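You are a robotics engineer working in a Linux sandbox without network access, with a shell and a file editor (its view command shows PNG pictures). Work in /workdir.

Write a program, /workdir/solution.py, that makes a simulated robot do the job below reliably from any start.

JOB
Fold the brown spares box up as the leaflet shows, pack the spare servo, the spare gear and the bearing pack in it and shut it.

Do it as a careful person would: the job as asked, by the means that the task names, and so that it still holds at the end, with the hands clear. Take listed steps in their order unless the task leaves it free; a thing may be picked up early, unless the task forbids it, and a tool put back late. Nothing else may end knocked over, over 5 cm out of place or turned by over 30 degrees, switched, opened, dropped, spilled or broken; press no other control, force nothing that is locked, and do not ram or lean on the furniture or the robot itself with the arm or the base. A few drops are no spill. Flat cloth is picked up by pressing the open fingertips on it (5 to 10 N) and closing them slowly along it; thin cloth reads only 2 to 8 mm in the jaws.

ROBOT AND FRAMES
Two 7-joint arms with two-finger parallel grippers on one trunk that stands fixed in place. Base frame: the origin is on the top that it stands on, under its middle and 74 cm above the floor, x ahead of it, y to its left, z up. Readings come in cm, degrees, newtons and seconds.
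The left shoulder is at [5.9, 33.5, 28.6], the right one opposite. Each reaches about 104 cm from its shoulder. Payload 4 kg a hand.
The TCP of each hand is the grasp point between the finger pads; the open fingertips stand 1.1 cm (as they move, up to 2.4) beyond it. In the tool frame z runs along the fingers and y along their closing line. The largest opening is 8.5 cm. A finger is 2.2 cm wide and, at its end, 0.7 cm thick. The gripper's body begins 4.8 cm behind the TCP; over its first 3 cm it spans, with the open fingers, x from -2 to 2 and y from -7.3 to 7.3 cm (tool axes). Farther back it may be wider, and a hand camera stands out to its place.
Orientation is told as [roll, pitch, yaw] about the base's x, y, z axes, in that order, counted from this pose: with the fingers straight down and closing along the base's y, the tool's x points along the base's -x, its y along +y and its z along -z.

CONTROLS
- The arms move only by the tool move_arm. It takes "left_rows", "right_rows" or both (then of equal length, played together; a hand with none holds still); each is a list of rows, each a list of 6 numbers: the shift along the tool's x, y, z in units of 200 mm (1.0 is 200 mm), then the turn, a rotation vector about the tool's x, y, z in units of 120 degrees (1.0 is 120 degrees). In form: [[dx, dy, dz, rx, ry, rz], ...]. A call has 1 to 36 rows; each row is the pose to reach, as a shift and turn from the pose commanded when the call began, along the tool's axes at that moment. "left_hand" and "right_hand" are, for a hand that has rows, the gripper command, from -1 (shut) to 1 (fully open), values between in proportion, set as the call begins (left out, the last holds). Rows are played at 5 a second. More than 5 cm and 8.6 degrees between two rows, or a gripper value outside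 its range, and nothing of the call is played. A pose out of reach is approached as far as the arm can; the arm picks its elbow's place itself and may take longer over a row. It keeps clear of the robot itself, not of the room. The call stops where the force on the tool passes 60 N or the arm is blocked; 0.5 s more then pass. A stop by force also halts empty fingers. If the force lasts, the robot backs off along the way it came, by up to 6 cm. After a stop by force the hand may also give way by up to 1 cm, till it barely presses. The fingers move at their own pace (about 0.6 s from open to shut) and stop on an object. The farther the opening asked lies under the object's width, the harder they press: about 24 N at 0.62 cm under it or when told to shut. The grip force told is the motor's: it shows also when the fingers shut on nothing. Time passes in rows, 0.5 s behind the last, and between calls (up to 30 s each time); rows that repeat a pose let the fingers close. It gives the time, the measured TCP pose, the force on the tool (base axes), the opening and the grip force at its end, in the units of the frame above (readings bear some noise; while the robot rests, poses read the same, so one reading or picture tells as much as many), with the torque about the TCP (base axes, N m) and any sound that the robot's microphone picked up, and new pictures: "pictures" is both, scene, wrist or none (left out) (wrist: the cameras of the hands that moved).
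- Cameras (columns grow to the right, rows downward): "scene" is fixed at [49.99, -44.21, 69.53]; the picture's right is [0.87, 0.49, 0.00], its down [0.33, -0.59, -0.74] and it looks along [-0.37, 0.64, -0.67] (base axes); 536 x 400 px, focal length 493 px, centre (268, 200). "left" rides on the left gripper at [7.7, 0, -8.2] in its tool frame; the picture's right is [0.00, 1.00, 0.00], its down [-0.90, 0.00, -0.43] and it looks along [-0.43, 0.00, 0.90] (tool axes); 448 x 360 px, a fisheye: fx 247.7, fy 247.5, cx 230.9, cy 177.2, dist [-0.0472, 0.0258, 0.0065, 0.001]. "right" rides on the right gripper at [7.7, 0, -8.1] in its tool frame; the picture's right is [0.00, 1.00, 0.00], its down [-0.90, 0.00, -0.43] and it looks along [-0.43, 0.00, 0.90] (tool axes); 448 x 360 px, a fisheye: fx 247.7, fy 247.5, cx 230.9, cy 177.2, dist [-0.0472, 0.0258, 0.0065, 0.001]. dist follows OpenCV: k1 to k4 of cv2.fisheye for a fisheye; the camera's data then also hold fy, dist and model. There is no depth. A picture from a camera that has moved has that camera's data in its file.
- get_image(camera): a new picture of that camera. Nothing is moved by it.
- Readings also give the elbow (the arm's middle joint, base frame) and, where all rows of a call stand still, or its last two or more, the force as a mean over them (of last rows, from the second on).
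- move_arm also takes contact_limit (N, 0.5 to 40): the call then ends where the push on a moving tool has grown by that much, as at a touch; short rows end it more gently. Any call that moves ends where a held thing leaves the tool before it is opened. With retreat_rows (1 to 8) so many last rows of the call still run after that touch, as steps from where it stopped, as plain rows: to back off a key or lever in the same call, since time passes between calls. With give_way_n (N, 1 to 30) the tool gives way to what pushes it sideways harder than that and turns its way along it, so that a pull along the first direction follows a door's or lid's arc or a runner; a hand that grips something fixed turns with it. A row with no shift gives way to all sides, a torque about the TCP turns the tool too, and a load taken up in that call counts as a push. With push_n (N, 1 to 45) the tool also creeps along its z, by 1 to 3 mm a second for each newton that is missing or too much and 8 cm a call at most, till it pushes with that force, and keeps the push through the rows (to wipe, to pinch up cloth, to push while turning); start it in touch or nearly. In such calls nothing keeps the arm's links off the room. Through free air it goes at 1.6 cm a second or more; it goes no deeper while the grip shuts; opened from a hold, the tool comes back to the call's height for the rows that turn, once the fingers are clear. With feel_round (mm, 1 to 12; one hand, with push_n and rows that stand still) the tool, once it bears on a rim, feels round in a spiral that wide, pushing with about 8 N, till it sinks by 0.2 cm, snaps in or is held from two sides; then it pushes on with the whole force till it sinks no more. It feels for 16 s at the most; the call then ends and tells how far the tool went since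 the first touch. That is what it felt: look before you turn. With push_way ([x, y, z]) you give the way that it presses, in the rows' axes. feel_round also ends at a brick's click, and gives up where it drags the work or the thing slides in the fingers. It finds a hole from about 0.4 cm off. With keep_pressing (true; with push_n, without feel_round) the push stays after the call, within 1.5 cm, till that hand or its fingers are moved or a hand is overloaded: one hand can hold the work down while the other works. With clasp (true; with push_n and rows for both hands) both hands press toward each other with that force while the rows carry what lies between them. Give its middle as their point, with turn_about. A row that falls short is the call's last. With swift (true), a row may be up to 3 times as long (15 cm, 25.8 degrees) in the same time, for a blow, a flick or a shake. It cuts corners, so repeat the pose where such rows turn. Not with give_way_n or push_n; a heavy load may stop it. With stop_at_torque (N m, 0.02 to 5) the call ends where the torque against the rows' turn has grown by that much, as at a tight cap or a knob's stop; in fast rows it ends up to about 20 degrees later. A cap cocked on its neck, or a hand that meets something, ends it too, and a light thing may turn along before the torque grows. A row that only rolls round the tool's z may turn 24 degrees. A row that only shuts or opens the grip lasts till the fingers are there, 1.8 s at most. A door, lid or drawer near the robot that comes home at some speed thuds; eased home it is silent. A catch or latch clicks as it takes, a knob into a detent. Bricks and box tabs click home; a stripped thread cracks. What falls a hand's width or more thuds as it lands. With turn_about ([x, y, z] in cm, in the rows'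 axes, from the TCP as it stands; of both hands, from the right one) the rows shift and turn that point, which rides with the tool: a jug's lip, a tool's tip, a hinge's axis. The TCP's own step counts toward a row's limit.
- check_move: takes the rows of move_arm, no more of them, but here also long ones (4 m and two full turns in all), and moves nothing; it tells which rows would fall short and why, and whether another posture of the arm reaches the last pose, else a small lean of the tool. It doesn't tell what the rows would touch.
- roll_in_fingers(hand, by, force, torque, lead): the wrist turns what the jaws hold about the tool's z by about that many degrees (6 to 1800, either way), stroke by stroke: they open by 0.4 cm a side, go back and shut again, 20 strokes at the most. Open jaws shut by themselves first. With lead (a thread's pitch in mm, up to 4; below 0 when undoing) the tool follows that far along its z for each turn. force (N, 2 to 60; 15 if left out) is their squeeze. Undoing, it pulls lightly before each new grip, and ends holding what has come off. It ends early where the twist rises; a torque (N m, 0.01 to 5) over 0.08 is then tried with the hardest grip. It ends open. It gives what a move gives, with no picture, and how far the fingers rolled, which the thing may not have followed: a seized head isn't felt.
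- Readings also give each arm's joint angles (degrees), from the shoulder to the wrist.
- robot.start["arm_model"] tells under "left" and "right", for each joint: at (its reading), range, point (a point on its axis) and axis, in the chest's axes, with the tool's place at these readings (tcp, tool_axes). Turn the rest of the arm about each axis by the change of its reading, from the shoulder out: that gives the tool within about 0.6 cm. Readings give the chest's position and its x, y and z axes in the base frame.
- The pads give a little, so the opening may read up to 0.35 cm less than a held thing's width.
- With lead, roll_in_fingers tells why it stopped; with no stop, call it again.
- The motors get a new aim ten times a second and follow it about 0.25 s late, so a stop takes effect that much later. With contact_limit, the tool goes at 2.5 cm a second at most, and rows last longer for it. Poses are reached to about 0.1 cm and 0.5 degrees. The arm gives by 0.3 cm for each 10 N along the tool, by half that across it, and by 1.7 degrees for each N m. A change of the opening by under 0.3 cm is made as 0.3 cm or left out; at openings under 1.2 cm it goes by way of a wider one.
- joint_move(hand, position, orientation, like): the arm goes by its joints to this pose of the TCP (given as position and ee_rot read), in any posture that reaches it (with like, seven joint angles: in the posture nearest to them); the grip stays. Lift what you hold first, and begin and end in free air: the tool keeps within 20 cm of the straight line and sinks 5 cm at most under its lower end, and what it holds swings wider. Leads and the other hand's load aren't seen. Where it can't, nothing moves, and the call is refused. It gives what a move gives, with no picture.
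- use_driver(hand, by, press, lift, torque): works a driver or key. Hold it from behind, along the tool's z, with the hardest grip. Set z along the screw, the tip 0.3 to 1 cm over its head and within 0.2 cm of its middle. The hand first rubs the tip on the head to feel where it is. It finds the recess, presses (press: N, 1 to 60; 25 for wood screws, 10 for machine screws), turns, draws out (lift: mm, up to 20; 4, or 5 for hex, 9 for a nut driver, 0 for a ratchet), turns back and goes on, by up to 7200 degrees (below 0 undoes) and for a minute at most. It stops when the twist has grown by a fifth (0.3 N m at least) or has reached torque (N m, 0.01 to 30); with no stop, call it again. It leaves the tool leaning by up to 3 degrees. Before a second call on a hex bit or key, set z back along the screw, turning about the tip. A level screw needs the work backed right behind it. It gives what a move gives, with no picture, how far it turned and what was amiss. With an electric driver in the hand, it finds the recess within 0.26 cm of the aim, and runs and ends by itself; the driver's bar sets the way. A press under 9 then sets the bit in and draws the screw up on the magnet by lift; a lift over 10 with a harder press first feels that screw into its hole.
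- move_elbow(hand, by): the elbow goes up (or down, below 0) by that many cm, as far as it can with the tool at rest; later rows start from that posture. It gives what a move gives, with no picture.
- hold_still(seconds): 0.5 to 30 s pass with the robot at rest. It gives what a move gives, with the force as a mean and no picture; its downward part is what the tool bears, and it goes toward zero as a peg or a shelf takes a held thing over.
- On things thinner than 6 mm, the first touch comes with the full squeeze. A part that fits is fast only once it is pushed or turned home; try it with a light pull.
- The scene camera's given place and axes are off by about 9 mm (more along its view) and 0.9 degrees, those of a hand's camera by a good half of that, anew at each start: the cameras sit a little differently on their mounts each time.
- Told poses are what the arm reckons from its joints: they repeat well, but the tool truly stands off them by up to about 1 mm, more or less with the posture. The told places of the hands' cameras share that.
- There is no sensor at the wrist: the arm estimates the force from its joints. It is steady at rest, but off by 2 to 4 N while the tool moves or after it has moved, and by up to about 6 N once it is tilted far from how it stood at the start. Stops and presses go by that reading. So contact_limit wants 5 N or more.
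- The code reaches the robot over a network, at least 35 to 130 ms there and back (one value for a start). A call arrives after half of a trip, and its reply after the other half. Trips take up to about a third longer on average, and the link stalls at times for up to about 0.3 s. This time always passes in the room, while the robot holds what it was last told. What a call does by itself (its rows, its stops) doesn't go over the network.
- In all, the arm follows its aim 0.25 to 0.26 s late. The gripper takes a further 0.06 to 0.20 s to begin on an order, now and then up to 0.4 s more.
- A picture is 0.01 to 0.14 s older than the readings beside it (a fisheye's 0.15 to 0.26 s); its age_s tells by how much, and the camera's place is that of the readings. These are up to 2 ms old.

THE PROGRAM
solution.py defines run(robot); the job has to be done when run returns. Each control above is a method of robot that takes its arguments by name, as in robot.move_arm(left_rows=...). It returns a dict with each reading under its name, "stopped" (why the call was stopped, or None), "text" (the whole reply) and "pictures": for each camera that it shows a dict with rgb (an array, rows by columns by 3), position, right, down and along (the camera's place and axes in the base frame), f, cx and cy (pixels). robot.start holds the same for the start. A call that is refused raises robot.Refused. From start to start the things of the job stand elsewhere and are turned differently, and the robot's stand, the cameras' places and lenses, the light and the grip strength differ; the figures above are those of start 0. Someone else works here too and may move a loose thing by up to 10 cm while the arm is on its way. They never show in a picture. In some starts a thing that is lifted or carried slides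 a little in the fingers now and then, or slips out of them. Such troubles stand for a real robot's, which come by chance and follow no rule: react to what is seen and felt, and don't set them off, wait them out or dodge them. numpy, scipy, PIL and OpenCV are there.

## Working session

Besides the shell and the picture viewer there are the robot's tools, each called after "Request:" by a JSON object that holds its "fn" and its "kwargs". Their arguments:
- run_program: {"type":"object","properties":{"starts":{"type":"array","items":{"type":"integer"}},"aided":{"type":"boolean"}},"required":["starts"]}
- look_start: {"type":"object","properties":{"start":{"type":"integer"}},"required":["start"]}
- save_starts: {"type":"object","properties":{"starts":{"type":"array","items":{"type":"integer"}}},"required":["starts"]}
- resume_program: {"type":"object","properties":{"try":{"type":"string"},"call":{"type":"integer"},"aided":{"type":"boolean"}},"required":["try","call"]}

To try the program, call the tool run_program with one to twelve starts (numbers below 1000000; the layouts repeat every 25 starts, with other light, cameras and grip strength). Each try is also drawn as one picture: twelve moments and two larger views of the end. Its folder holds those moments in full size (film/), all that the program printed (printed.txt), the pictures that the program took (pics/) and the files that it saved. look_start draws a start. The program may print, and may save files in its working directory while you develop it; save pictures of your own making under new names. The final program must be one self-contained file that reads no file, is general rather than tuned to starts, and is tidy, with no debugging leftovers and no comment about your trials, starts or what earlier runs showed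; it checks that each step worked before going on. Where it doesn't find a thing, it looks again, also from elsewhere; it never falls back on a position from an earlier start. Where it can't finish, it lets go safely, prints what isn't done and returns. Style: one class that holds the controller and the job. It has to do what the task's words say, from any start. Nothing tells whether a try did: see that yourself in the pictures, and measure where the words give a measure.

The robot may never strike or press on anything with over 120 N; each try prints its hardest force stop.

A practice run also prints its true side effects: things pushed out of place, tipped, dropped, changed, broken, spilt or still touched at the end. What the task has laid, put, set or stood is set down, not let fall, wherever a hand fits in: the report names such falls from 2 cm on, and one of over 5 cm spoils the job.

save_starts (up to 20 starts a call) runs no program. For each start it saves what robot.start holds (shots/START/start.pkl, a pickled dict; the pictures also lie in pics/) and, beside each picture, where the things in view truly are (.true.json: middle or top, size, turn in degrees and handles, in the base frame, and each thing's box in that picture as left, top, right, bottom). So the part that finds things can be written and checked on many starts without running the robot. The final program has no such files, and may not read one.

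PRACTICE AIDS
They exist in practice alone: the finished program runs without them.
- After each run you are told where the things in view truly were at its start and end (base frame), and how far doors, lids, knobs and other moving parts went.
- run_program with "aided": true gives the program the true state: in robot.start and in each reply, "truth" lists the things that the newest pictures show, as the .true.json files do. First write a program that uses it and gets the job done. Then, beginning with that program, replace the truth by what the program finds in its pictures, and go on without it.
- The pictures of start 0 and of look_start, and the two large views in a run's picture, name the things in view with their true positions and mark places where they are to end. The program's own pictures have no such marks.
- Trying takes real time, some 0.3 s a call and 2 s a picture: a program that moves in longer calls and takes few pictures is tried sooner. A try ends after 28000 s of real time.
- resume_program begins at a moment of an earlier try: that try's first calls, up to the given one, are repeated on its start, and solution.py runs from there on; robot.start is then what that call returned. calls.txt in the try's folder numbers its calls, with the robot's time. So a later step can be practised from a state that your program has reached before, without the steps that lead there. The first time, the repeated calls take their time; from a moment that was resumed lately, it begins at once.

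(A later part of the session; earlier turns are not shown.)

Request:
{"fn": "run_program", "kwargs": {"starts": [7004,7002], "aided": true}}

```text
start 7004: the program ran to its end; ended at 744 s after 415 calls; force stops 0; side effects: none; picture: runs/136_start7004/film.png
truly, at the start (base frame, cm): brown spares box middle [24.6, -30.2, 0.2], turned -15.0 degrees; spare servo middle [23.5, -64.4, 1.0], turned 106.0 degrees; brown spares box inside top [24.6, -30.0, 0.3], turned -15.0 degrees; spare gear middle [-0.6, -61.9, 1.0], turned 177.0 degrees; bearing pack middle [29.8, 9.6, 1.1], turned -143.0 degrees; brown spares box right lid wing middle [40.3, -13.7, 0.2], turned to 0.0 degrees (shut 90.0, open 0.0); brown spares box lid flap middle [31.9, -2.4, 0.2], turned to 0.0 degrees (shut 90.0, open 0.0); brown spares box lid middle [29.6, -11.2, 0.2], turned to -0.0 degrees (shut 90.0, open 0.0); brown spares box right back ear middle [38.8, -23.5, 0.2], turned to 0.0 degrees (shut 90.0, open 0.0); brown spares box back wall middle [27.1, -20.4, 0.2], turned to -0.0 degrees (shut 90.0, open 0.0); brown spares box right front ear middle [33.7, -43.1, 0.2], turned to -0.0 degrees (shut 90.0, open 0.0); brown spares box left lid wing middle [19.0, -8.1, 0.2], turned to 0.0 degrees (shut 90.0, open 0.0); brown spares box right side middle [36.3, -33.2, 0.2], turned to 0.0 degrees (shut 90.0, open 0.0); brown spares box left back ear middle [15.5, -17.4, 0.2], turned to 0.0 degrees (shut 90.0, open 0.0); brown spares box inner wall middle [20.7, -45.2, 0.2], turned to -0.0 degrees (shut 90.0, open 0.0); brown spares box wall top middle [21.4, -42.6, 0.2], turned to -0.0 degrees (shut 90.0, open 0.0)
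truly, at the end (base frame, cm): brown spares box middle [22.9, -30.6, 0.2], turned -14.0 degrees; spare servo middle [23.5, -64.4, 1.0], turned 106.0 degrees; brown spares box inside top [23.0, -30.5, 0.3], turned -14.0 degrees; spare gear middle [-0.6, -61.9, 1.0], turned 177.0 degrees; brown spares box right lid wing middle [38.6, -14.1, 0.2], turned to 0.3 degrees (shut 90.0, open 0.0); brown spares box right back ear middle [37.1, -23.9, 0.2], turned to 0.2 degrees (shut 90.0, open 0.0); brown spares box lid middle [27.8, -11.6, 0.2], turned to 0.1 degrees (shut 90.0, open 0.0); brown spares box back wall middle [25.4, -20.9, 0.2], turned to -0.1 degrees (shut 90.0, open 0.0); brown spares box right side middle [34.6, -33.6, 0.2], turned to 0.6 degrees (shut 90.0, open 0.0); brown spares box lid flap middle [30.1, -2.8, 0.2], turned to 0.1 degrees (shut 90.0, open 0.0); brown spares box left lid wing middle [17.2, -8.6, 0.2], turned to 0.8 degrees (shut 90.0, open 0.0); brown spares box left back ear middle [13.8, -17.9, 0.2], turned to 0.1 degrees (shut 90.0, open 0.0); brown spares box right front ear middle [32.1, -43.5, 0.2], turned to -0.0 degrees (shut 90.0, open 0.0); brown spares box front wall middle [20.4, -40.4, 0.2], turned to 0.0 degrees (shut 90.0, open 0.0); brown spares box left side middle [11.2, -27.6, 0.2], turned to 0.1 degrees (shut 90.0, open 0.0); brown spares box wall top middle [19.7, -43.0, 0.2], turned to -0.0 degrees (shut 90.0, open 0.0)
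truly, parts that move: brown spares box right lid wing turns from 90 (shut) to 0 (open) degrees: 0 at the start, 0 to 0.3 on the way, 0.3 at the end; brown spares box lid flap turns from 90 (shut) to 0 (open) degrees: 0 at the start, 0 to 0.1 on the way, 0.1 at the end; brown spares box lid turns from 90 (shut) to 0 (open) degrees: -0 at the start, -0 to 0.6 on the way, 0.1 at the end; brown spares box right back ear turns from 90 (shut) to 0 (open) degrees: 0 at the start, -0.1 to 1.4 on the way, 0.2 at the end; brown spares box back wall turns from 90 (shut) to 0 (open) degrees: -0 at the start, -0.2 to -0 on the way, -0.1 at the end; brown spares box right front ear turns from 90 (shut) to 0 (open) degrees: -0 at the start, -0 to -0 on the way, -0 at the end; brown spares box left lid wing turns from 90 (shut) to 0 (open) degrees: 0 at the start, 0 to 0.8 on the way, 0.8 at the end; brown spares box right side turns from 90 (shut) to 0 (open) degrees: 0 at the start, 0 to 1.4 on the way, 0.6 at the end
UNFINISHED Unfinished('the left side did not stay folded') 415 ['do_steps:2300']

start 7002: the program ran to its end; ended at 1822 s after 1047 calls; force stops 1, the hardest at 60 N; side effects: none; picture: runs/136_start7002/film.png
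truly, at the start (base frame, cm): brown spares box middle [16.3, 16.0, 0.2], turned 176.0 degrees; spare servo middle [15.5, 42.8, 1.0], turned -163.0 degrees; brown spares box inside top [16.2, 15.9, 0.3], turned 176.0 degrees; spare gear middle [7.9, 56.5, 1.0], turned -140.0 degrees; bearing pack middle [16.5, -24.0, 1.1], turned -45.0 degrees; box leaflet middle [43.7, 15.2, 13.3], turned -103.0 degrees; brown spares box left back ear middle [27.6, 5.3, 0.2], turned to 0.0 degrees (shut 90.0, open 0.0); brown spares box left lid wing middle [26.0, -4.6, 0.2], turned to 0.0 degrees (shut 90.0, open 0.0); brown spares box left side middle [28.3, 15.3, 0.2], turned to 0.0 degrees (shut 90.0, open 0.0); brown spares box back wall middle [15.6, 6.0, 0.2], turned to -0.0 degrees (shut 90.0, open 0.0); brown spares box lid middle [15.0, -3.5, 0.2], turned to 0.0 degrees (shut 90.0, open 0.0); brown spares box left front ear middle [28.9, 25.5, 0.2], turned to -0.0 degrees (shut 90.0, open 0.0); brown spares box lid flap middle [14.4, -12.6, 0.2], turned to 0.0 degrees (shut 90.0, open 0.0)
truly, at the end (base frame, cm): brown spares box inside top [25.9, -26.8, 0.3], turned -138.0 degrees; box leaflet middle [43.7, 15.2, 13.3], turned -103.0 degrees
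truly, parts that move: brown spares box left back ear turns from 90 (shut) to 0 (open) degrees: 0 at the start, -12.6 to 155.7 on the way, 89.5 at the end; brown spares box left lid wing turns from 90 (shut) to 0 (open) degrees: 0 at the start, 0 to 155.9 on the way, 92.5 at the end; brown spares box left side turns from 90 (shut) to 0 (open) degrees: 0 at the start, 0 to 140.6 on the way, 91.6 at the end; brown spares box back wall turns from 90 (shut) to 0 (open) degrees: -0 at the start, -0.3 to 90.5 on the way, 87.5 at the end; brown spares box lid turns from 90 (shut) to 0 (open) degrees: 0 at the start, -0.2 to 95.1 on the way, 95.1 at the end; brown spares box left front ear turns from 90 (shut) to 0 (open) degrees: -0 at the start, -12.6 to 158.9 on the way, 89.6 at the end; brown spares box lid flap turns from 90 (shut) to 0 (open) degrees: 0 at the start, 0 to 99.5 on the way, 84.2 at the end; brown spares box right lid wing turns from 90 (shut) to 0 (open) degrees: 0 at the start, 0 to 158.1 on the way, 90.1 at the end
FINISHED
```

```bash
cd /workdir && cat runs/136_start7004/log.txt; echo; cat runs/136_start7002/log.txt
```

```text
  calibrate True [ 28.8 -18.  165.6] [ 24.6 -30.2 -15. ]
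plan [ 29. -18. 166.] 30s  | [ 27. -18. 166.] ls:3 rs:3 lfe:2 rfe:2 | [ 29.   9. 181.] lbe:4 rbe:3 iw:5 fw:5 wt:4 lf:5 bw:4 llw:1 | [ 29.  12. 181.] rlw:7 | [ 26.  12. 196.] lid:7
  carry 35 bearing pack [29.  9. 40.] -> [  2.   13.9 120. ] True ([2.0, 14.0, 1.1], 0)
  look 43 [ 24.6 -30.2 -15. ] err [4.86, 12.45, 178.49]  {}
  look 53 [ 22.9 -30.4 -14. ] err [4.4, 12.5, 178.82]  {}
  tow 53 [ 29. -18. 166.] -> [ 27.3 -17.9 164.8] goal [ 27. -18. 166.]
  calibrate True [ 26.9 -18.2 164.9] [ 22.9 -30.4 -14. ]
== 93 left side t=169
  posture 95 left 13 bend 45.6 True 1.3s 1
  NOTE box moved 102 [ 26.9 -18.2 164.9] [ 25.6 -18.2 168.6]
  look 102 [ 22.9 -30.4 -14. ] err [2.74, 12.17, -177.42]  {}
  look 110 [ 22.9 -30.4 -14. ] err [2.85, 12.19, -177.22]  {}
  by right x -1.0 0.0 0.0 z 0.0 0.0 -1.0 hold 4.4 -3.0 2.9 z -0.6 0.0 -0.8
  hold [0.03, 0.05] [ 6.3 -8.2 37.5] 
  edge True -1.07 lag 1.04 z 0.07 F 13.5 -1.8 NOTE
  look 140 [ 22.8 -30.5 -15. ] err [3.01, 12.25, -176.42]  {'ls': (10, 0)}
  NOTE close ['left', 'left', 'scene']
  NOTE box moved 155 [ 25.8 -18.2 168.6] [ 26.8 -18.1 164.1]
  look 155 [ 22.8 -30.5 -15. ] err [4.01, 12.39, 179.06]  {'ls': (9, 0)}
  FAILED left side
== 155 left side t=270
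  look 165 [ 22.8 -30.5 -15. ] err [3.12, 12.41, -176.8]  {}
  by right x -1.0 0.0 0.0 z 0.0 0.0 -1.0 hold 4.4 3.0 2.9 z -0.6 0.0 -0.8
  hold [0.02, 0.04] [ 5.3 -9.4 37.6] 
  edge False -1.55 lag 0.15 z -0.07 F 1.4 0.7 NOTE
  NOTE unlikely
  look 192 [ 22.8 -30.5 -15. ] err [3.18, 12.25, -176.67]  {'ls': (13, 0)}
  NOTE close ['left', 'left', 'scene']
  NOTE unlikely
  look 207 [ 22.8 -30.5 -15. ] err [4.03, 12.3, 179.1]  {'ls': (9, 0)}
  FAILED left side
== 207 left side t=364
  look 218 [ 22.8 -30.5 -15. ] err [3.53, 11.84, -178.87]  {}
  by right x -1.0 0.0 0.0 z 0.0 0.2 -1.0 hold 4.4 -3.0 2.9 z -0.6 0.0 -0.8
  hold [-0.03, -0.02] [ 7.4 -8.8 37.4] 
  edge False -1.51 lag 0.85 z -0.05 F 12.6 -0.2 NOTE
  NOTE unlikely
  look 247 [ 22.8 -30.5 -15. ] err [3.81, 11.95, -178.43]  {'ls': (18, 0)}
  NOTE close ['left', 'left', 'scene']
  NOTE unlikely
  look 263 [ 22.8 -30.5 -15. ] err [4.03, 12.34, 179.19]  {'ls': (8, 0)}
  FAILED left side
== 263 left side t=460
  look 273 [ 22.8 -30.5 -15. ] err [4.19, 12.36, 176.42]  {}
  by right x -1.0 -0.0 -0.0 z 0.0 -0.2 -1.0 hold 3.0 -4.4 3.0 z 0.0 0.6 -0.8
  hold [-0.02, 0.0] [ 6.1 -8.2 37.7] 
  edge False -1.59 lag 0.51 z 0.03 F 8.3 -0.2 NOTE
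  NOTE unlikely
  look 301 [ 22.9 -30.6 -15. ] err [4.43, 12.18, 179.43]  {'ls': (23, 0)}
  NOTE close ['left', 'right', 'scene']
  NOTE unlikely
  look 313 [ 22.9 -30.6 -15. ] err [4.18, 12.19, 179.66]  {'ls': (32, 0)}
  FAILED left side
== 313 left side t=554
  posture 315 left 16 bend 44.1 True 1.4s 1
  look 322 [ 22.9 -30.6 -15. ] err [3.96, 12.08, -178.83]  {'ls': (32, 0)}
  by right x -1.0 0.0 0.0 z 0.0 0.0 -1.0 hold 5.3 -0.0 2.9 z -0.3 0.0 -0.9
  hold [-0.04, 0.04] [  4.6 -11.9  38. ] 
  look 342 [ 22.9 -30.6 -14. ] err [4.0, 12.1, -179.95]  {'ls': (19, 0)}
  NOTE close ['left', 'left', 'scene']
  look 358 [ 22.9 -30.6 -14. ] err [3.95, 12.37, 178.36]  {'ls': (7, 0)}
  FAILED left side
== 358 left side t=640
  look 370 [ 22.9 -30.6 -14. ] err [3.98, 12.3, -178.78]  {}
  by left x -1.0 0.0 0.0 z 0.0 0.4 -0.9 hold 4.0 -4.0 2.9 z -0.4 0.4 -0.8
  hold [0.0, -0.06] [ 1.6 -1.2 37.2] 
  edge False -1.7 lag 0.0 z -0.09 F 2.0 1.1 NOTE
  NOTE unlikely
  look 397 [ 22.9 -30.6 -14. ] err [4.27, 12.35, -179.42]  {'ls': (13, 0)}
  NOTE close ['right', 'left', 'scene']
  NOTE unlikely
  look 415 [ 22.9 -30.6 -14. ] err [4.06, 12.11, 178.86]  {'ls': (-21, 0)}
  FAILED left side
UNFINISHED Unfinished('the left side did not stay folded') 415 ['do_steps:2300']
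t=744 calls=415 real=396

plan [ 16.  16. 177.] 19s  | [ 33. -27. 177.] ls:4 rs:5 lbe:6 lfe:1 rfe:2 | [ 28. -23. 222.] rbe:6 iw:3 fw:3 wt:8 lf:3 bw:4 rlw:6 | [ 19. -14. 222.] llw:4 | [ 25. -26. 222.] lid:6
    26 heard: thud
    26 STOP stopped in row 5 (left hand): the held thing left the tool; the commanded pose is now the measured one
  carry 38 bearing pack [ 17. -24. -46.] -> [ 24.8 -18.1 -48.5] True ([24.8, -18.2, 1.1], 0)
  posture 50 left 27 bend 35.3 True 1.9s 0
  carry 60 bearing pack [ 25. -18. -49.] -> [38. 46.  0.] True ([37.9, 46.0, 1.1], 0)
  tow 77 [ 16.  16. 177.] -> [ 12.8   2.7 174.3] goal [ 33. -27. 177.]
  posture 82 left 34 bend 21.1 True 2.2s 2
  NOTE box moved 97 [  9.5 -10.  174.4] [  8.8 -12.9 173.2]
  tow 97 [ 13.   3. 174.] -> [  8.8 -12.9 173.2] goal [ 33. -27. 177.]
  tow 116 [  9. -13. 173.] -> [  7.5 -18.5 172.9] goal [ 33. -27. 177.]
  posture 123 left 11 bend 34.2 True 1.2s 1
  look 129 [  7.5 -18.6 173. ] err [-0.18, -0.64, -0.45]  {}
  tow 139 [  7. -18. 173.] -> [ 20.2 -23.2 174.6] goal [ 33. -27. 177.]
  NOTE box moved 160 [ 32.5 -27.4 174.2] [ 33.5 -28.2 177. ]
  tow 160 [ 20. -23. 175.] -> [ 33.5 -28.2 177. ] goal [ 33. -27. 177.]
== 195 left side t=333
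  posture 201 left 14 bend 10.2 True 1.6s 0
  by right x -1.0 -0.0 -0.0 z 0.0 -0.2 -1.0 hold 4.0 -4.0 2.9 z -0.4 0.4 -0.8
  hold [-0.09, 0.18] [  4.4 -10.6  38.1] 
  edge True 0.08 lag 0.89 z 0.07 F 13.0 1.5 
  look 237 [ 33.4 -28.5 177. ] err [-0.03, 0.07, 0.1]  {'ls': (84, 84)}
== 237 right side t=410
  by left x -1.0 0.0 0.0 z 0.0 0.2 -1.0 hold -3.0 4.4 3.0 z -0.0 -0.6 -0.8
  hold [0.02, 0.02] [ 1.1 -1.1 36.3] 
  edge True -0.07 lag 1.06 z -0.07 F 13.1 3.3 
  look 281 [ 33.5 -28.5 177. ] err [0.03, 0.05, -0.16]  {'rs': (81, 82)}
== 281 left back ear t=485
  by right x -0.7 0.7 -0.2 z -0.0 -0.3 -1.0 hold 4.0 -3.0 2.7 z 0.0 0.0 -1.0
  hold [-0.1, 0.22] [  5.6 -14.1  38.6] 
  look 313 [ 33.6 -28.7 177. ] err [0.05, 0.04, -0.5]  {'lbe': (93, 93)}
== 313 left front ear t=547
  by left x -0.7 0.7 0.0 z 0.0 0.0 -1.0 hold -4.0 10.8 3.0 z -0.0 -0.3 -0.9
  hold [0.03, 0.0] [ 4.4 -1.3 37.8] 
  look 342 [ 33.6 -28.7 177. ] err [0.07, 0.04, -0.3]  {'lfe': (96, 95)}
== 342 right front ear t=600
  by left x 0.0 1.0 0.0 z 0.0 0.0 -1.0 hold -4.0 10.8 3.0 z -0.0 -0.3 -0.9
  hold [0.04, 0.02] [ 5.7 -1.8 38.3] 
  look 370 [ 33.6 -28.7 177. ] err [0.13, 0.04, -0.22]  {'rfe': (92, 93)}
== 370 right back ear t=652
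  look 378 [ 33.6 -28.7 177. ] err [0.21, 0.17, -1.08]  {}
  tow 388 [ 34. -29. 177.] -> [  28.3  -22.8 -138.8] goal [ 28. -23. 222.]
  by right x 0.0 0.9 -0.5 z -0.0 -0.5 -0.9 hold -4.6 -2.4 2.9 z 0.2 -0.2 -0.9
  hold [0.03, 0.04] [ -3.9 -13.8  38.6] 
  look 417 [  28.3  -23.  -139. ] err [0.17, 0.01, 0.74]  {'rbe': (91, 89)}
== 417 inner wall t=732
  by left x 0.0 1.0 0.0 z 0.0 0.0 -1.0 hold -0.6 5.1 2.9 z 0.2 -0.2 -0.9
  hold [0.01, 0.02] [ 2.  -3.3 37.8] 
  edge True -0.04 lag 0.82 z -0.01 F 13.1 8.2 
  look 455 [  28.5  -23.1 -139. ] err [-0.04, -0.03, 0.25]  {'iw': (68, 64)}
== 455 front wall t=787
  by left x 1.0 -0.0 0.0 z 0.0 0.0 -1.0 hold 0.0 5.4 2.6 z -0.0 -0.6 -0.8
  hold [-0.01, 0.01] [ 2.4  1.1 39.3] 
  look 488 [  28.5  -23.1 -139. ] err [-0.06, -0.06, 0.24]  {'iw': (35, 31), 'fw': (50, 50)}
== 488 wall top t=835
  by left x -0.0 -1.0 0.0 z 0.0 0.0 -1.0 hold 0.0 5.9 3.0 z -0.0 -0.6 -0.8
  hold [0.04, -0.01] [ 2.9 -0.8 43.4] 
  roll True peak 11 
    532 heard: click, click
  look 550 [  28.4  -22.9 -139. ] err [-0.08, -0.01, -0.0]  {'ls': (89, 89), 'rs': (89, 89), 'fw': (91, 89)}
== 550 lid flap t=933
  posture 558 left 15 bend 38.4 True 1.6s 1
  by right x 0.0 1.0 0.0 z 0.0 0.0 -1.0 hold -1.0 15.5 2.7 z 0.4 0.4 -0.8
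  hold [0.17, 0.66] [ -3.2 -11.6  39. ] 
  edge True 0.05 lag 0.89 z 0.08 F 13.2 0.4 
  look 591 [  28.4  -23.  -139. ] err [0.03, -0.02, 0.13]  {'lf': (51, 52)}
== 591 back wall t=996
  by right x 0.0 1.0 0.0 z 0.0 0.0 -1.0 hold -2.0 -1.0 2.9 z -0.4 0.4 -0.8
  hold [0.04, 0.08] [ -3.2 -10.3  38. ] 
  look 620 [  28.5  -23.2 -139. ] err [-0.09, -0.0, -0.03]  {'bw': (39, 38), 'lid': (2, 4)}
  NOTE close ['left', 'left', 'scene']
  look 631 [  28.5  -23.2 -139. ] err [-0.02, 0.08, -0.29]  {'bw': (34, 38), 'lid': (8, 4)}
== 631 right lid wing t=1075
  by right x 1.0 -0.0 -0.0 z -0.0 -0.2 -1.0 hold -4.9 16.4 3.0 z -0.2 0.2 -0.9
  hold [0.07, 0.32] [ -4.8 -15.5  38.5] 
  edge True -0.32 lag 0.56 z -0.0 F 13.8 7.5 
  look 670 [  29.6  -24.5 -139. ] err [-1.04, 1.21, 0.02] 37 {'rlw': (99, 95)}
  NOTE close ['left', 'right', 'scene']
  look 684 [  29.6  -24.5 -139. ] err [-0.89, 1.26, -0.12] 37 {'rlw': (96, 95)}
== 684 left lid wing t=1174
  stand up 684 696 peak 4
  tow 720 [  29.  -23. -140.] -> [  19.2  -13.8 -138.8] goal [ 19. -14. 222.]
  posture 722 left 21 bend 32.1 True 1.7s 2
  by right x -1.0 -0.0 -0.0 z 0.0 -0.2 -1.0 hold 4.9 16.4 3.0 z 0.2 0.2 -0.9
  hold [0.03, 0.12] [ -7.1 -16.3  38.7] 
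  edge True -0.08 lag 0.69 z 0.01 F 14.3 3.4 
  look 759 [  20.3  -15.6 -139. ] err [-0.95, 1.28, -0.25] 37 {'llw': (95, 93)}
  NOTE close ['left', 'left', 'scene']
  look 772 [  20.3  -15.6 -139. ] err [-0.91, 1.18, -0.14] 37 {'llw': (94, 93)}
  stand up 772 780 peak 2
  tow 800 [  19.  -14. -140.] -> [  25.2  -25.8 -138.8] goal [ 25. -26. 222.]
== 800 pack spare servo
  carry 827 spare servo [16. 43. 13.] -> [ 28.2 -21.3 239.1] True ([27.6, -21.5, 1.3], 0)
== 827 pack spare gear
  carry 853 spare gear [ 8. 56.  0.] -> [ 27.5 -28.    0. ] True ([27.4, -28.2, 1.3], 0)
== 853 pack bearing pack
  carry 875 bearing pack [38. 46.  0.] -> [ 19.2 -27.7  -1.7] True ([19.4, -27.8, 1.4], 0)
== 875 lid t=1490
  posture 877 left 36 bend 39.0 True 2.3s 2
  by right x 0.0 0.9 -0.5 z -0.0 -0.5 -0.9 hold -0.0 -4.8 7.2 z 0.0 0.5 -0.9
  hold [0.17, 0.69] [-3.4 -9.3 33.3] 
  NOTE unlikely
  look 908 [  25.3  -26.3 -139. ] err [0.0, 0.02, 0.06]  {'bw': (88, 87), 'lid': (85, 85)}
  NOTE close ['right', 'right', 'scene']
  look 920 [  25.3  -26.3 -139. ] err [-0.68, 0.83, 0.08]  {'bw': (74, 87), 'lid': (98, 85)}
  FAILED lid
== 920 lid t=1570
  posture 923 left 49 bend 20.0 True 3.4s 0
  posture 925 left 16 bend 16.7 True 1.6s 0
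  by right x 0.0 0.9 -0.5 z -0.0 -0.5 -0.9 hold -0.0 -4.8 7.2 z 0.0 0.5 -0.9
  hold [0.14, 0.71] [-4.6 -8.5 34.4] 
  NOTE unlikely
  look 953 [  25.3  -26.3 -139. ] err [0.05, -0.22, 0.47]  {'bw': (85, 87), 'lid': (87, 85)}
  NOTE close ['right', 'right', 'scene']
  look 965 [  25.3  -26.3 -139. ] err [-0.69, 0.61, 0.41]  {'bw': (72, 87), 'lid': (99, 85)}
  FAILED lid
  look 974 [  25.4  -26.7 -138. ] err [-0.73, 0.97, -0.94]  {'bw': (72, 87), 'lid': (99, 85)}
    975 STOP stopped in row 3 (right hand): the force on the tool passed its limit at 60 N (the readings are from after the stop); the commanded pose is now the me
  tow 983 [  25.  -26. -139.] -> [  25.7  -26.3 -139.2] goal [ 25. -26. 222.]
== 983 lid t=1678
  posture 985 left 34 bend 37.4 True 2.1s 2
  NOTE look took 24 calls
  by right x 0.0 1.0 -0.3 z -0.0 -0.3 -1.0 hold -0.0 -4.8 7.2 z 0.0 0.5 -0.9
  hold [0.15, 0.56] [-4.4 -8.7 31.5] 
  look 1040 [  25.8  -26.4 -139. ] err [-0.06, -0.2, 0.62]  {'bw': (88, 88), 'lid': (89, 95)}
  posture 1041 left 15 bend 42.6 True 7.0s 4
FINISHED
t=1822 calls=1047 real=982
```

```bash
cd /workdir && sed -n 1,330p src/b_vision.py
```

```text
# --------------------------------------------------------------------------------------- vision
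def chroma(rgb):
    """Brightness, and the shares of red over green and of green over blue."""
    light = rgb.sum(-1) + 20.0
    return light, (rgb[..., 0] - rgb[..., 1]) / light, (rgb[..., 1] - rgb[..., 2]) / light


def colour_gains(pictures):
    """The gains that take a camera's colour cast out, judged by the teal table top."""
    rgb = np.concatenate([picture["rgb"].reshape(-1, 3) for picture in pictures]).astype(float)
    light, warm, yellow = chroma(rgb)
    teal = (warm < -0.07) & (yellow > -0.03) & (yellow < 0.08) & (light > 120)
    if teal.sum() < 2000:
        return np.ones(3)
    gains = TABLE_COLOUR / np.median(rgb[teal], 0)
    return (gains / gains[1]) ** [0.5, 1.0, 1.0]


def make_view(camera, picture, gains, mount, robot_balls):
    """A picture with its camera's data and its pixels sorted by colour, without the robot's own parts."""
    rgb = cv2.GaussianBlur((picture["rgb"] * gains).astype(np.float32), (0, 0), 0.7)
    view = SimpleNamespace(
        camera=camera, mount=mount, redness=rgb[..., 0] - rgb[..., 1], size=np.array(rgb.shape[1::-1]),
        position=np.array(picture["position"], float), axes=np.array([picture[k] for k in ("right", "down", "along")]),
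        focal=np.array([picture["f"], picture.get("fy", picture["f"])]),
        centre=np.array([picture["cx"], picture["cy"]]),
        dist=np.array(picture["dist"]) if picture.get("model") == "fisheye" else None)
    hidden = np.zeros(rgb.shape[:2], np.uint8)
    for centre, radius in zip(*robot_balls):
        sight = centre - view.position
        if sight @ view.axes[2] > 0.3 * np.linalg.norm(sight) and np.linalg.norm(sight) > 1.5 * radius:
            across = unit(np.cross(sight, view.axes[0]))
            rim = centre + 1.1 * radius * spin(unit(sight), np.arange(0.0, 360.0, 30.0)) @ across
            cv2.fillConvexPoly(hidden, np.clip(project(view, rim), -2e3, 2e3).astype(np.int32), 1)
    view.hidden = hidden > 0
    light, warm, yellow = view.chroma = chroma(rgb)
    colours = {"card": (warm > 0.03) & (warm < 0.17) & (yellow > 0.06) & (yellow < 0.19) & (light > 90),
               "paper": (warm > -0.02) & (warm < 0.12) & (yellow > 0.0) & (yellow < 0.18) & (light > 200)}
    view.colours = {name: mask & ~view.hidden for name, mask in colours.items()}
    view.colours.update({"table": (warm < -0.04) & (yellow > -0.01) & (yellow < 0.07) & (light > 70),
                         "spare servo": (yellow < -0.03) & (warm < 0.01) & (light > 130),
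                         "spare gear": (warm > 0.2) & (yellow < 0.12) & (light > 70),
                         "bearing pack": (yellow > 0.21) & (warm > 0.02) & (warm < 0.25) & (light > 110)})
    # Card and robot in deep shade take on the items' hues, but not as vividly.
    view.vivid = {"spare servo": (light > 185) & (warm < -0.012), "spare gear": warm > 0.25,
                  "bearing pack": yellow > 0.245}
    view.shade = np.log(light)
    return view


def camera_frame(view):
    """The camera's place and axes, with the error of its mount taken out."""
    turn = Rotation.from_rotvec(view.mount[3:], degrees=True).as_matrix()
    return view.position + view.mount[:3] @ view.axes, turn @ view.axes


def lens_stretch(dist, angle):
    return 1.0 + angle ** 2 * np.polyval(dist[::-1], angle ** 2)


def project(view, points):
    """The pixels at which points show."""
    position, axes = camera_frame(view)
    local = (points - position) @ axes.T
    if view.dist is None:
        scale = 1.0 / np.maximum(local[..., 2], 1e-3)
    else:
        radius = np.maximum(np.hypot(local[..., 0], local[..., 1]), 1e-9)
        angle = np.minimum(np.arctan2(radius, local[..., 2]), 1.4)
        scale = angle * lens_stretch(view.dist, angle) / radius
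    return view.centre + view.focal * local[..., :2] * scale[..., None]


def unproject(view, pixels, height):
    """Where the rays of pixels meet a level plane; far away if they do not."""
    position, axes = camera_frame(view)
    flat = (pixels - view.centre) / view.focal
    depth = np.ones(flat.shape[:-1])
    if view.dist is not None:
        angle = radius = np.maximum(np.linalg.norm(flat, axis=-1), 1e-9)
        for _ in range(5):
            angle = radius / lens_stretch(view.dist, angle)
        depth = radius / np.tan(angle)
    rays = np.concatenate([flat, depth[..., None]], -1) @ axes
    return position + rays * ((height - position[2]) / np.minimum(rays[..., 2], -1e-3))[..., None]


def sample(image, pixels):
    """An image's values at pixels; zero outside it."""
    pixels = np.clip(pixels, -9.0, 9e3)
    return map_coordinates(image.astype(np.float32), [pixels[..., 1], pixels[..., 0]], order=1)


def inside(polygon, points):
    """How far points lie inside a convex, anticlockwise polygon."""
    along = unit(np.roll(polygon, -1, 0) - polygon)
    offset = points[..., None, :2] - polygon
    return (along[:, 0] * offset[..., 1] - along[:, 1] * offset[..., 0]).min(-1)


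def find_table(views):
    """The corners of the table top, anticlockwise."""
    bare = np.zeros(GROUND.shape[:2], np.uint8)
    for view in views:
        seen = cv2.erode(view.colours["table"].astype(np.uint8), np.ones((3, 3), np.uint8))
        near = np.linalg.norm(GROUND - view.position, axis=-1) < 2.5 * view.position[2]
        bare |= (sample(seen, project(view, GROUND)) > 0.9) & near
    bare = cv2.morphologyEx(bare, cv2.MORPH_OPEN, np.ones((5, 5), np.uint8))
    count, labels, stats, _ = cv2.connectedComponentsWithStats(bare)
    large = [n for n in range(1, count) if stats[n, cv2.CC_STAT_AREA] > 200]
    if not large:
        return None
    corners = cv2.boxPoints(cv2.minAreaRect(GROUND[np.isin(labels, large)][:, :2].astype(np.float32))).astype(float)
    return corners if inside(corners, corners.mean(0)) > 0 else corners[::-1]


def over_table(view, table):
    """The pixels that would show the table if nothing stood on it."""
    return inside(table, unproject(view, np.stack(np.meshgrid(*map(np.arange, view.size)), -1), 0.0)) > 1.0


def search(views, evidence, points, weights, allowed, yaws):
    """Slide a set of weighted points over the table.  Returns poses that the evidence favours, best first."""
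    rows, columns = np.nonzero(allowed)
    low, high = np.array([rows.min(), columns.min()]), np.array([rows.max(), columns.max()]) + 1
    reach = int(np.linalg.norm(points[:, :2], axis=1).max()) + 2
    ground = GROUND[0, 0] + np.stack(np.meshgrid(*[np.arange(a - reach, b + reach) for a, b in zip(low, high)], [0.0],
                                                 indexing="ij"), -1)[:, :, 0]
    levels = np.round(points[:, 2])
    maps = {}
    for z in np.unique(levels):
        votes = np.array([sample(image, project(view, ground + z * Z)) for view, image in zip(views, evidence)])
        maps[z] = votes.sum(0) / ((np.abs(votes) > 0.2).sum(0, dtype=np.float32) + 0.5)
    barred = np.where(allowed[low[0]:high[0], low[1]:high[1]], 0.0, -np.inf).astype(np.float32)
    peaks = []
    for yaw in yaws:
        score = barred.copy()
        for (i, j), z, weight in zip(np.round(points @ spin(Z, yaw).T)[:, :2].astype(int) + reach, levels, weights):
            score += np.float32(weight) * maps[z][i:i + score.shape[0], j:j + score.shape[1]]
        cell = np.unravel_index(np.argmax(score), score.shape)
        peaks.append((score[cell], np.array([*GROUND[tuple(low + cell)][:2], yaw])))
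    poses = []
    for _, pose in sorted(peaks, key=lambda peak: -peak[0]):
        if all(abs(wrap(pose[2] - other[2])) > 20 for other in poses):
            poses.append(pose)
    return poses


def find_walls(views, table):
    """The table's sides that run along a white wall: a point and the inward normal of each."""
    walls = []
    for a, b in zip(table, np.roll(table, -1, 0)):
        inward = np.cross(Z, unit(np.append(b - a, 0.0)))
        points = np.linspace([*a, 0.0], [*b, 0.0], 30) - 4.0 * inward + np.array([1.0, 4.0, 7.0])[:, None, None] * Z
        white, seen = 0.0, 1.0
        for view in (view for view in views if view.camera in HANDS):
            pixels = project(view, points)
            white += sample(view.colours["paper"] & ~view.colours["card"], pixels).sum()
            seen += sample(~view.hidden, pixels).sum()
        if white > 0.45 * seen:
            walls.append((np.append(a, 0.0), inward))
    return walls


def find_leaflet(views, table, walls):
    """The easel's pose, with its back to a wall: its face must show paper, and the table must show round it."""
    face = [(x, EASEL_SLOPE * z - 9.65, z) for x in np.linspace(-20, 20, 9) for z in (1, 4, 10, 18, 25)]
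    beside = [(x, EASEL_SLOPE * z - 9.65, z) for x in (-22.5, 22.5) for z in (1, 4, 10, 18)]
    before = [(x, -11.0, 0) for x in np.linspace(-20, 20, 9)]
    evidence = []
    for view in views:
        white = (view.colours["paper"] & ~view.colours["card"]).astype(np.uint8)
        printed = cv2.morphologyEx(white, cv2.MORPH_CLOSE, np.ones((25, 25), np.uint8)) & view.colours["card"]
        evidence.append((white | printed) * (0.5 + 0.5 * over_table(view, table)) - view.colours["table"] * 4.0)
    weights = [1.0] * len(face) + [-0.25] * len(beside + before)
    yaws = [yaw for yaw in range(-180, 180, 2)
            if not walls or any(heading(yaw - 90.0) @ inward > 0.75 for _, inward in walls)]
    return search(views, evidence, np.array(face + beside + before), weights, inside(table, GROUND) > 8, yaws)[0]


def outline_points(spacing):
    """Points round every panel of the flat blank: name -> (points, outward directions)."""
    found = {}
    for name, (_, _, _, outline) in PANELS.items():
        corners = np.array([[x, y, 0.0] for x, y in outline])
        sense = np.sign(cv2.contourArea(corners[:, :2].astype(np.float32), oriented=True))
        points, outward = [], []
        for a, b in zip(corners, np.roll(corners, -1, 0)):
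            length = np.linalg.norm(b - a)
            for t in np.linspace(0.5, length - 0.5, int(length / spacing) + 1) / length if length > 1.5 else ():
                points.append(a + t * (b - a))
                outward.append(sense * np.cross(unit(b - a), Z))
        found[name] = (np.array(points), np.array(outward))
    return found


RIM = outline_points(0.8)
RIM_PANEL = np.concatenate([[n] * len(points) for n, (points, _) in enumerate(RIM.values())])
RIM_POINT, RIM_OUTWARD = (np.concatenate(part) for part in zip(*RIM.values()))


def rim_creases():
    """For each point of the rim, the number of the panel whose crease it lies on, or -1 on a cut edge."""
    found = np.full(len(RIM_POINT), -1)
    for n, (_, crease, outward, outline) in list(enumerate(PANELS.values()))[1:]:
        along = (RIM_POINT[:, :2] > np.min(outline, 0) - 0.1) & (RIM_POINT[:, :2] < np.max(outline, 0) + 0.1)
        found[along.all(1) & (np.abs((RIM_POINT - [*crease, 0.0]) @ outward) < 0.2)] = n
    return found


RIM_CREASE = rim_creases()


def folded(pose, angles, panels, points):
    """Points of the flat blank, each on the panel of that number, in the base frame."""
    rotations, shifts = (np.array(part) for part in zip(*fold(angles).values()))
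    return to_world(pose, np.einsum("nij,...nj->...ni", rotations[panels], points) + shifts[panels])


def box_rim(angles):
    """Points round all the panels, in the box frame."""
    return folded((0, 0, 0), angles, RIM_PANEL[::3], RIM_POINT[::3])


def search_box(views, table, angles, near=None):
    """The box's likeliest poses, anywhere on the table or within some way of a pose."""
    within, beyond = (folded((0, 0, 0), angles, RIM_PANEL, RIM_POINT + step * RIM_OUTWARD)[::2] for step in (-0.7, 1.5))
    beyond = beyond[(beyond[:, 2] < 1.0) & (cdist(beyond[:, :2], within[:, :2]).min(1) > 2.0)]
    beyond = beyond[(np.abs(beyond[:, 0]) > 10.0) | (np.abs(beyond[:, 1]) > 8.0)]
    evidence = [(view.colours["card"] & over_table(view, table)) - 1.5 * view.colours["table"] for view in views]
    allowed, yaws = inside(table, GROUND) > 2, np.arange(-180.0, 180.0, 4.0)
    if near is not None:
        allowed &= np.linalg.norm(GROUND[..., :2] - near[:2], axis=-1) < 16
        yaws = near[2] + np.arange(-45.0, 46.0, 3.0)
    weights = [1.0] * len(within) + [-1.0] * len(beyond)
    return search(views, evidence, np.concatenate([within, beyond]), weights, allowed, yaws)


def silhouette(view, pose, angles):
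    """The box's edges that this view shows against the background: panels, flat points, pixels, normals."""
    faces = np.array([0.0, CARD])[:, None, None] * Z
    edge, within, ahead = (project(view, folded(pose, angles, RIM_PANEL, RIM_POINT + step + faces))
                           for step in (0.0, -0.3 * RIM_OUTWARD, 0.1 * np.cross(Z, RIM_OUTWARD)))
    normals = unit((ahead - edge)[0, :, ::-1] * [1, -1])
    normals *= np.sign(((edge - within)[0] * normals).sum(-1))[:, None]
    upper = ((edge[1] - edge[0]) * normals).sum(-1) > 0
    pixels = np.where(upper[:, None], edge[1], edge[0])
    mask = np.zeros(view.size[::-1], np.uint8)
    for n, (_, _, _, outline) in enumerate(PANELS.values()):
        corners = np.array([[x, y, CARD / 2] for x, y in outline])
        loop = np.linspace(corners, np.roll(corners, -1, 0), 6, axis=1).reshape(-1, 3)
        loop = project(view, folded(pose, angles, np.full(len(loop), n), loop))
        cv2.fillPoly(mask, [np.round(np.clip(loop, -2e3, 2e3) * 8).astype(np.int32)], 1, shift=3)
    covered = sample(mask, pixels + np.array([2.0, 3.5, 5.0])[:, None, None] * normals).max(0) > 0.5
    keep = ~covered & (pixels > 4).all(-1) & (pixels < view.size - 5).all(-1)
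    return RIM_PANEL[keep], (RIM_POINT + upper[:, None] * CARD * Z)[keep], pixels[keep], normals[keep]


def match_edges(view, pose, angles, reach):
    """Look along each silhouette normal, within reach cm, for the step from card to table.

    Returns the edges for which one was found, with the pixels found, and how many edges are
    at odds with the picture: they have the table on both sides or nowhere near.
    """
    panels, points, pixels, normals = silhouette(view, pose, angles)
    scale = view.focal[0] / np.linalg.norm(folded(pose, angles, panels, points) - view.position, axis=-1)
    span = np.maximum(reach * scale, 2.0)
    steps = np.arange(-np.ceil(span.max(initial=2.0)) - 4, np.ceil(span.max(initial=2.0)) + 4.1, 0.5)
    line = pixels[:, None] + steps[:, None] * normals[:, None]
    redness = sample(view.redness, line)
    card, table = (sample(view.colours[name], line) for name in ("card", "table"))
    slope = np.roll(redness, 2, 1) - np.roll(redness, -2, 1)
    valid = (np.roll(card, 6, 1) > 0.5) & (np.roll(table, -6, 1) > 0.5) & (np.abs(steps) <= span[:, None])
    valid &= (slope >= np.roll(slope, 1, 1)) & (slope >= np.roll(slope, -1, 1)) & (slope > 6)
    at = np.argmin(np.where(valid, np.abs(steps), 1e3), axis=1)
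    found, rows = valid.any(1), np.arange(len(at))
    before, peak, after = (slope[rows, (at + k) % len(steps)] for k in (-1, 0, 1))
    offset = steps[at] + 0.25 * (before - after) / np.minimum(before - 2 * peak + after, -1e-6)
    middle = len(steps) // 2
    missing = ~found & (table[:, middle - 8:middle - 3].min(1) > 0.5)
    return (panels[found], points[found], (pixels + offset[:, None] * normals)[found], normals[found]), panels[missing]


def aim_mount(view, pose):
    """A first guess at a far camera's mount: add the turn that brings the flat blank's outline onto its picture."""
    _, _, pixels, normals = silhouette(view, pose, {})
    turns = np.stack(np.meshgrid(*[np.arange(-3.0, 3.05, 0.1)] * 2), -1).reshape(-1, 2)
    pixels = pixels + (np.radians(turns[:, ::-1]) * [1, -1] * view.focal)[:, None]
    table = view.colours["table"]
    score = sum((sample(table, pixels + step * normals) - sample(table, pixels - step * normals)).sum(-1)
                for step in (1.5, 3.0))
    view.mount = view.mount + [0.0, 0.0, 0.0, *turns[np.argmax(score - 2.0 * dot(turns, turns))], 0.0]


def fit_box(views, pose, angles, free, reaches=(1.5, 0.8, 0.4, 0.3), known=None):
    """Fit the box's pose and its free creases (name -> how far each may be off) to the views' edges.

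    Given the errors of the cameras' mounts as far as they are known, these are fitted too, and left in the views.
    """
    mounts = {view.camera: view.mount for view in views} if known else {}
    cameras = list(mounts)
    start = np.concatenate([pose, [angles.get(name, 0.0) for name in free], *(known[camera] for camera in cameras)])
    leeway = np.concatenate([[5.0, 5.0, 15.0], list(free.values()), *(MOUNT_ERROR[camera] for camera in cameras)])

    def unpack(values):
        for view in views if known else ():
            view.mount = values[3 + len(free):].reshape(-1, 6)[cameras.index(view.camera)]
        return values[:3], {**angles, **dict(zip(free, values[3:]))}

    def errors(values):
        state = unpack(values)
        edges = [((project(view, folded(*state, panels, points)) - pixels) * normals).sum(-1)
                 for view, ((panels, points, pixels, normals), _) in zip(views, matches)]
        return np.concatenate([*edges, 2.0 * (values - start) / leeway])

    values = np.concatenate([start[:3 + len(free)], *mounts.values()])
    for reach in reaches:
        matches = [match_edges(view, *unpack(values), reach) for view in views]
        result = least_squares(errors, values, loss="soft_l1", f_scale=max(0.7, 3.0 * reach), x_scale=leeway,
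                               max_nfev=8)
        values = result.x
    pose, angles = unpack(values)
    doubt = 2.0 * np.sqrt(np.diag(np.linalg.inv(result.jac.T @ result.jac)))
    found = np.bincount(np.concatenate([edges[0] for edges, _ in matches]), minlength=len(PANELS))
    missing = np.bincount(np.concatenate([panels for _, panels in matches]), minlength=len(PANELS))
    return SimpleNamespace(pose=pose, angles=angles, found=dict(zip(PANELS, found)), missing=dict(zip(PANELS, missing)),
                           doubt=dict(zip(["x", "y", "yaw", *free], doubt)), error=np.median(np.abs(result.fun)))
```

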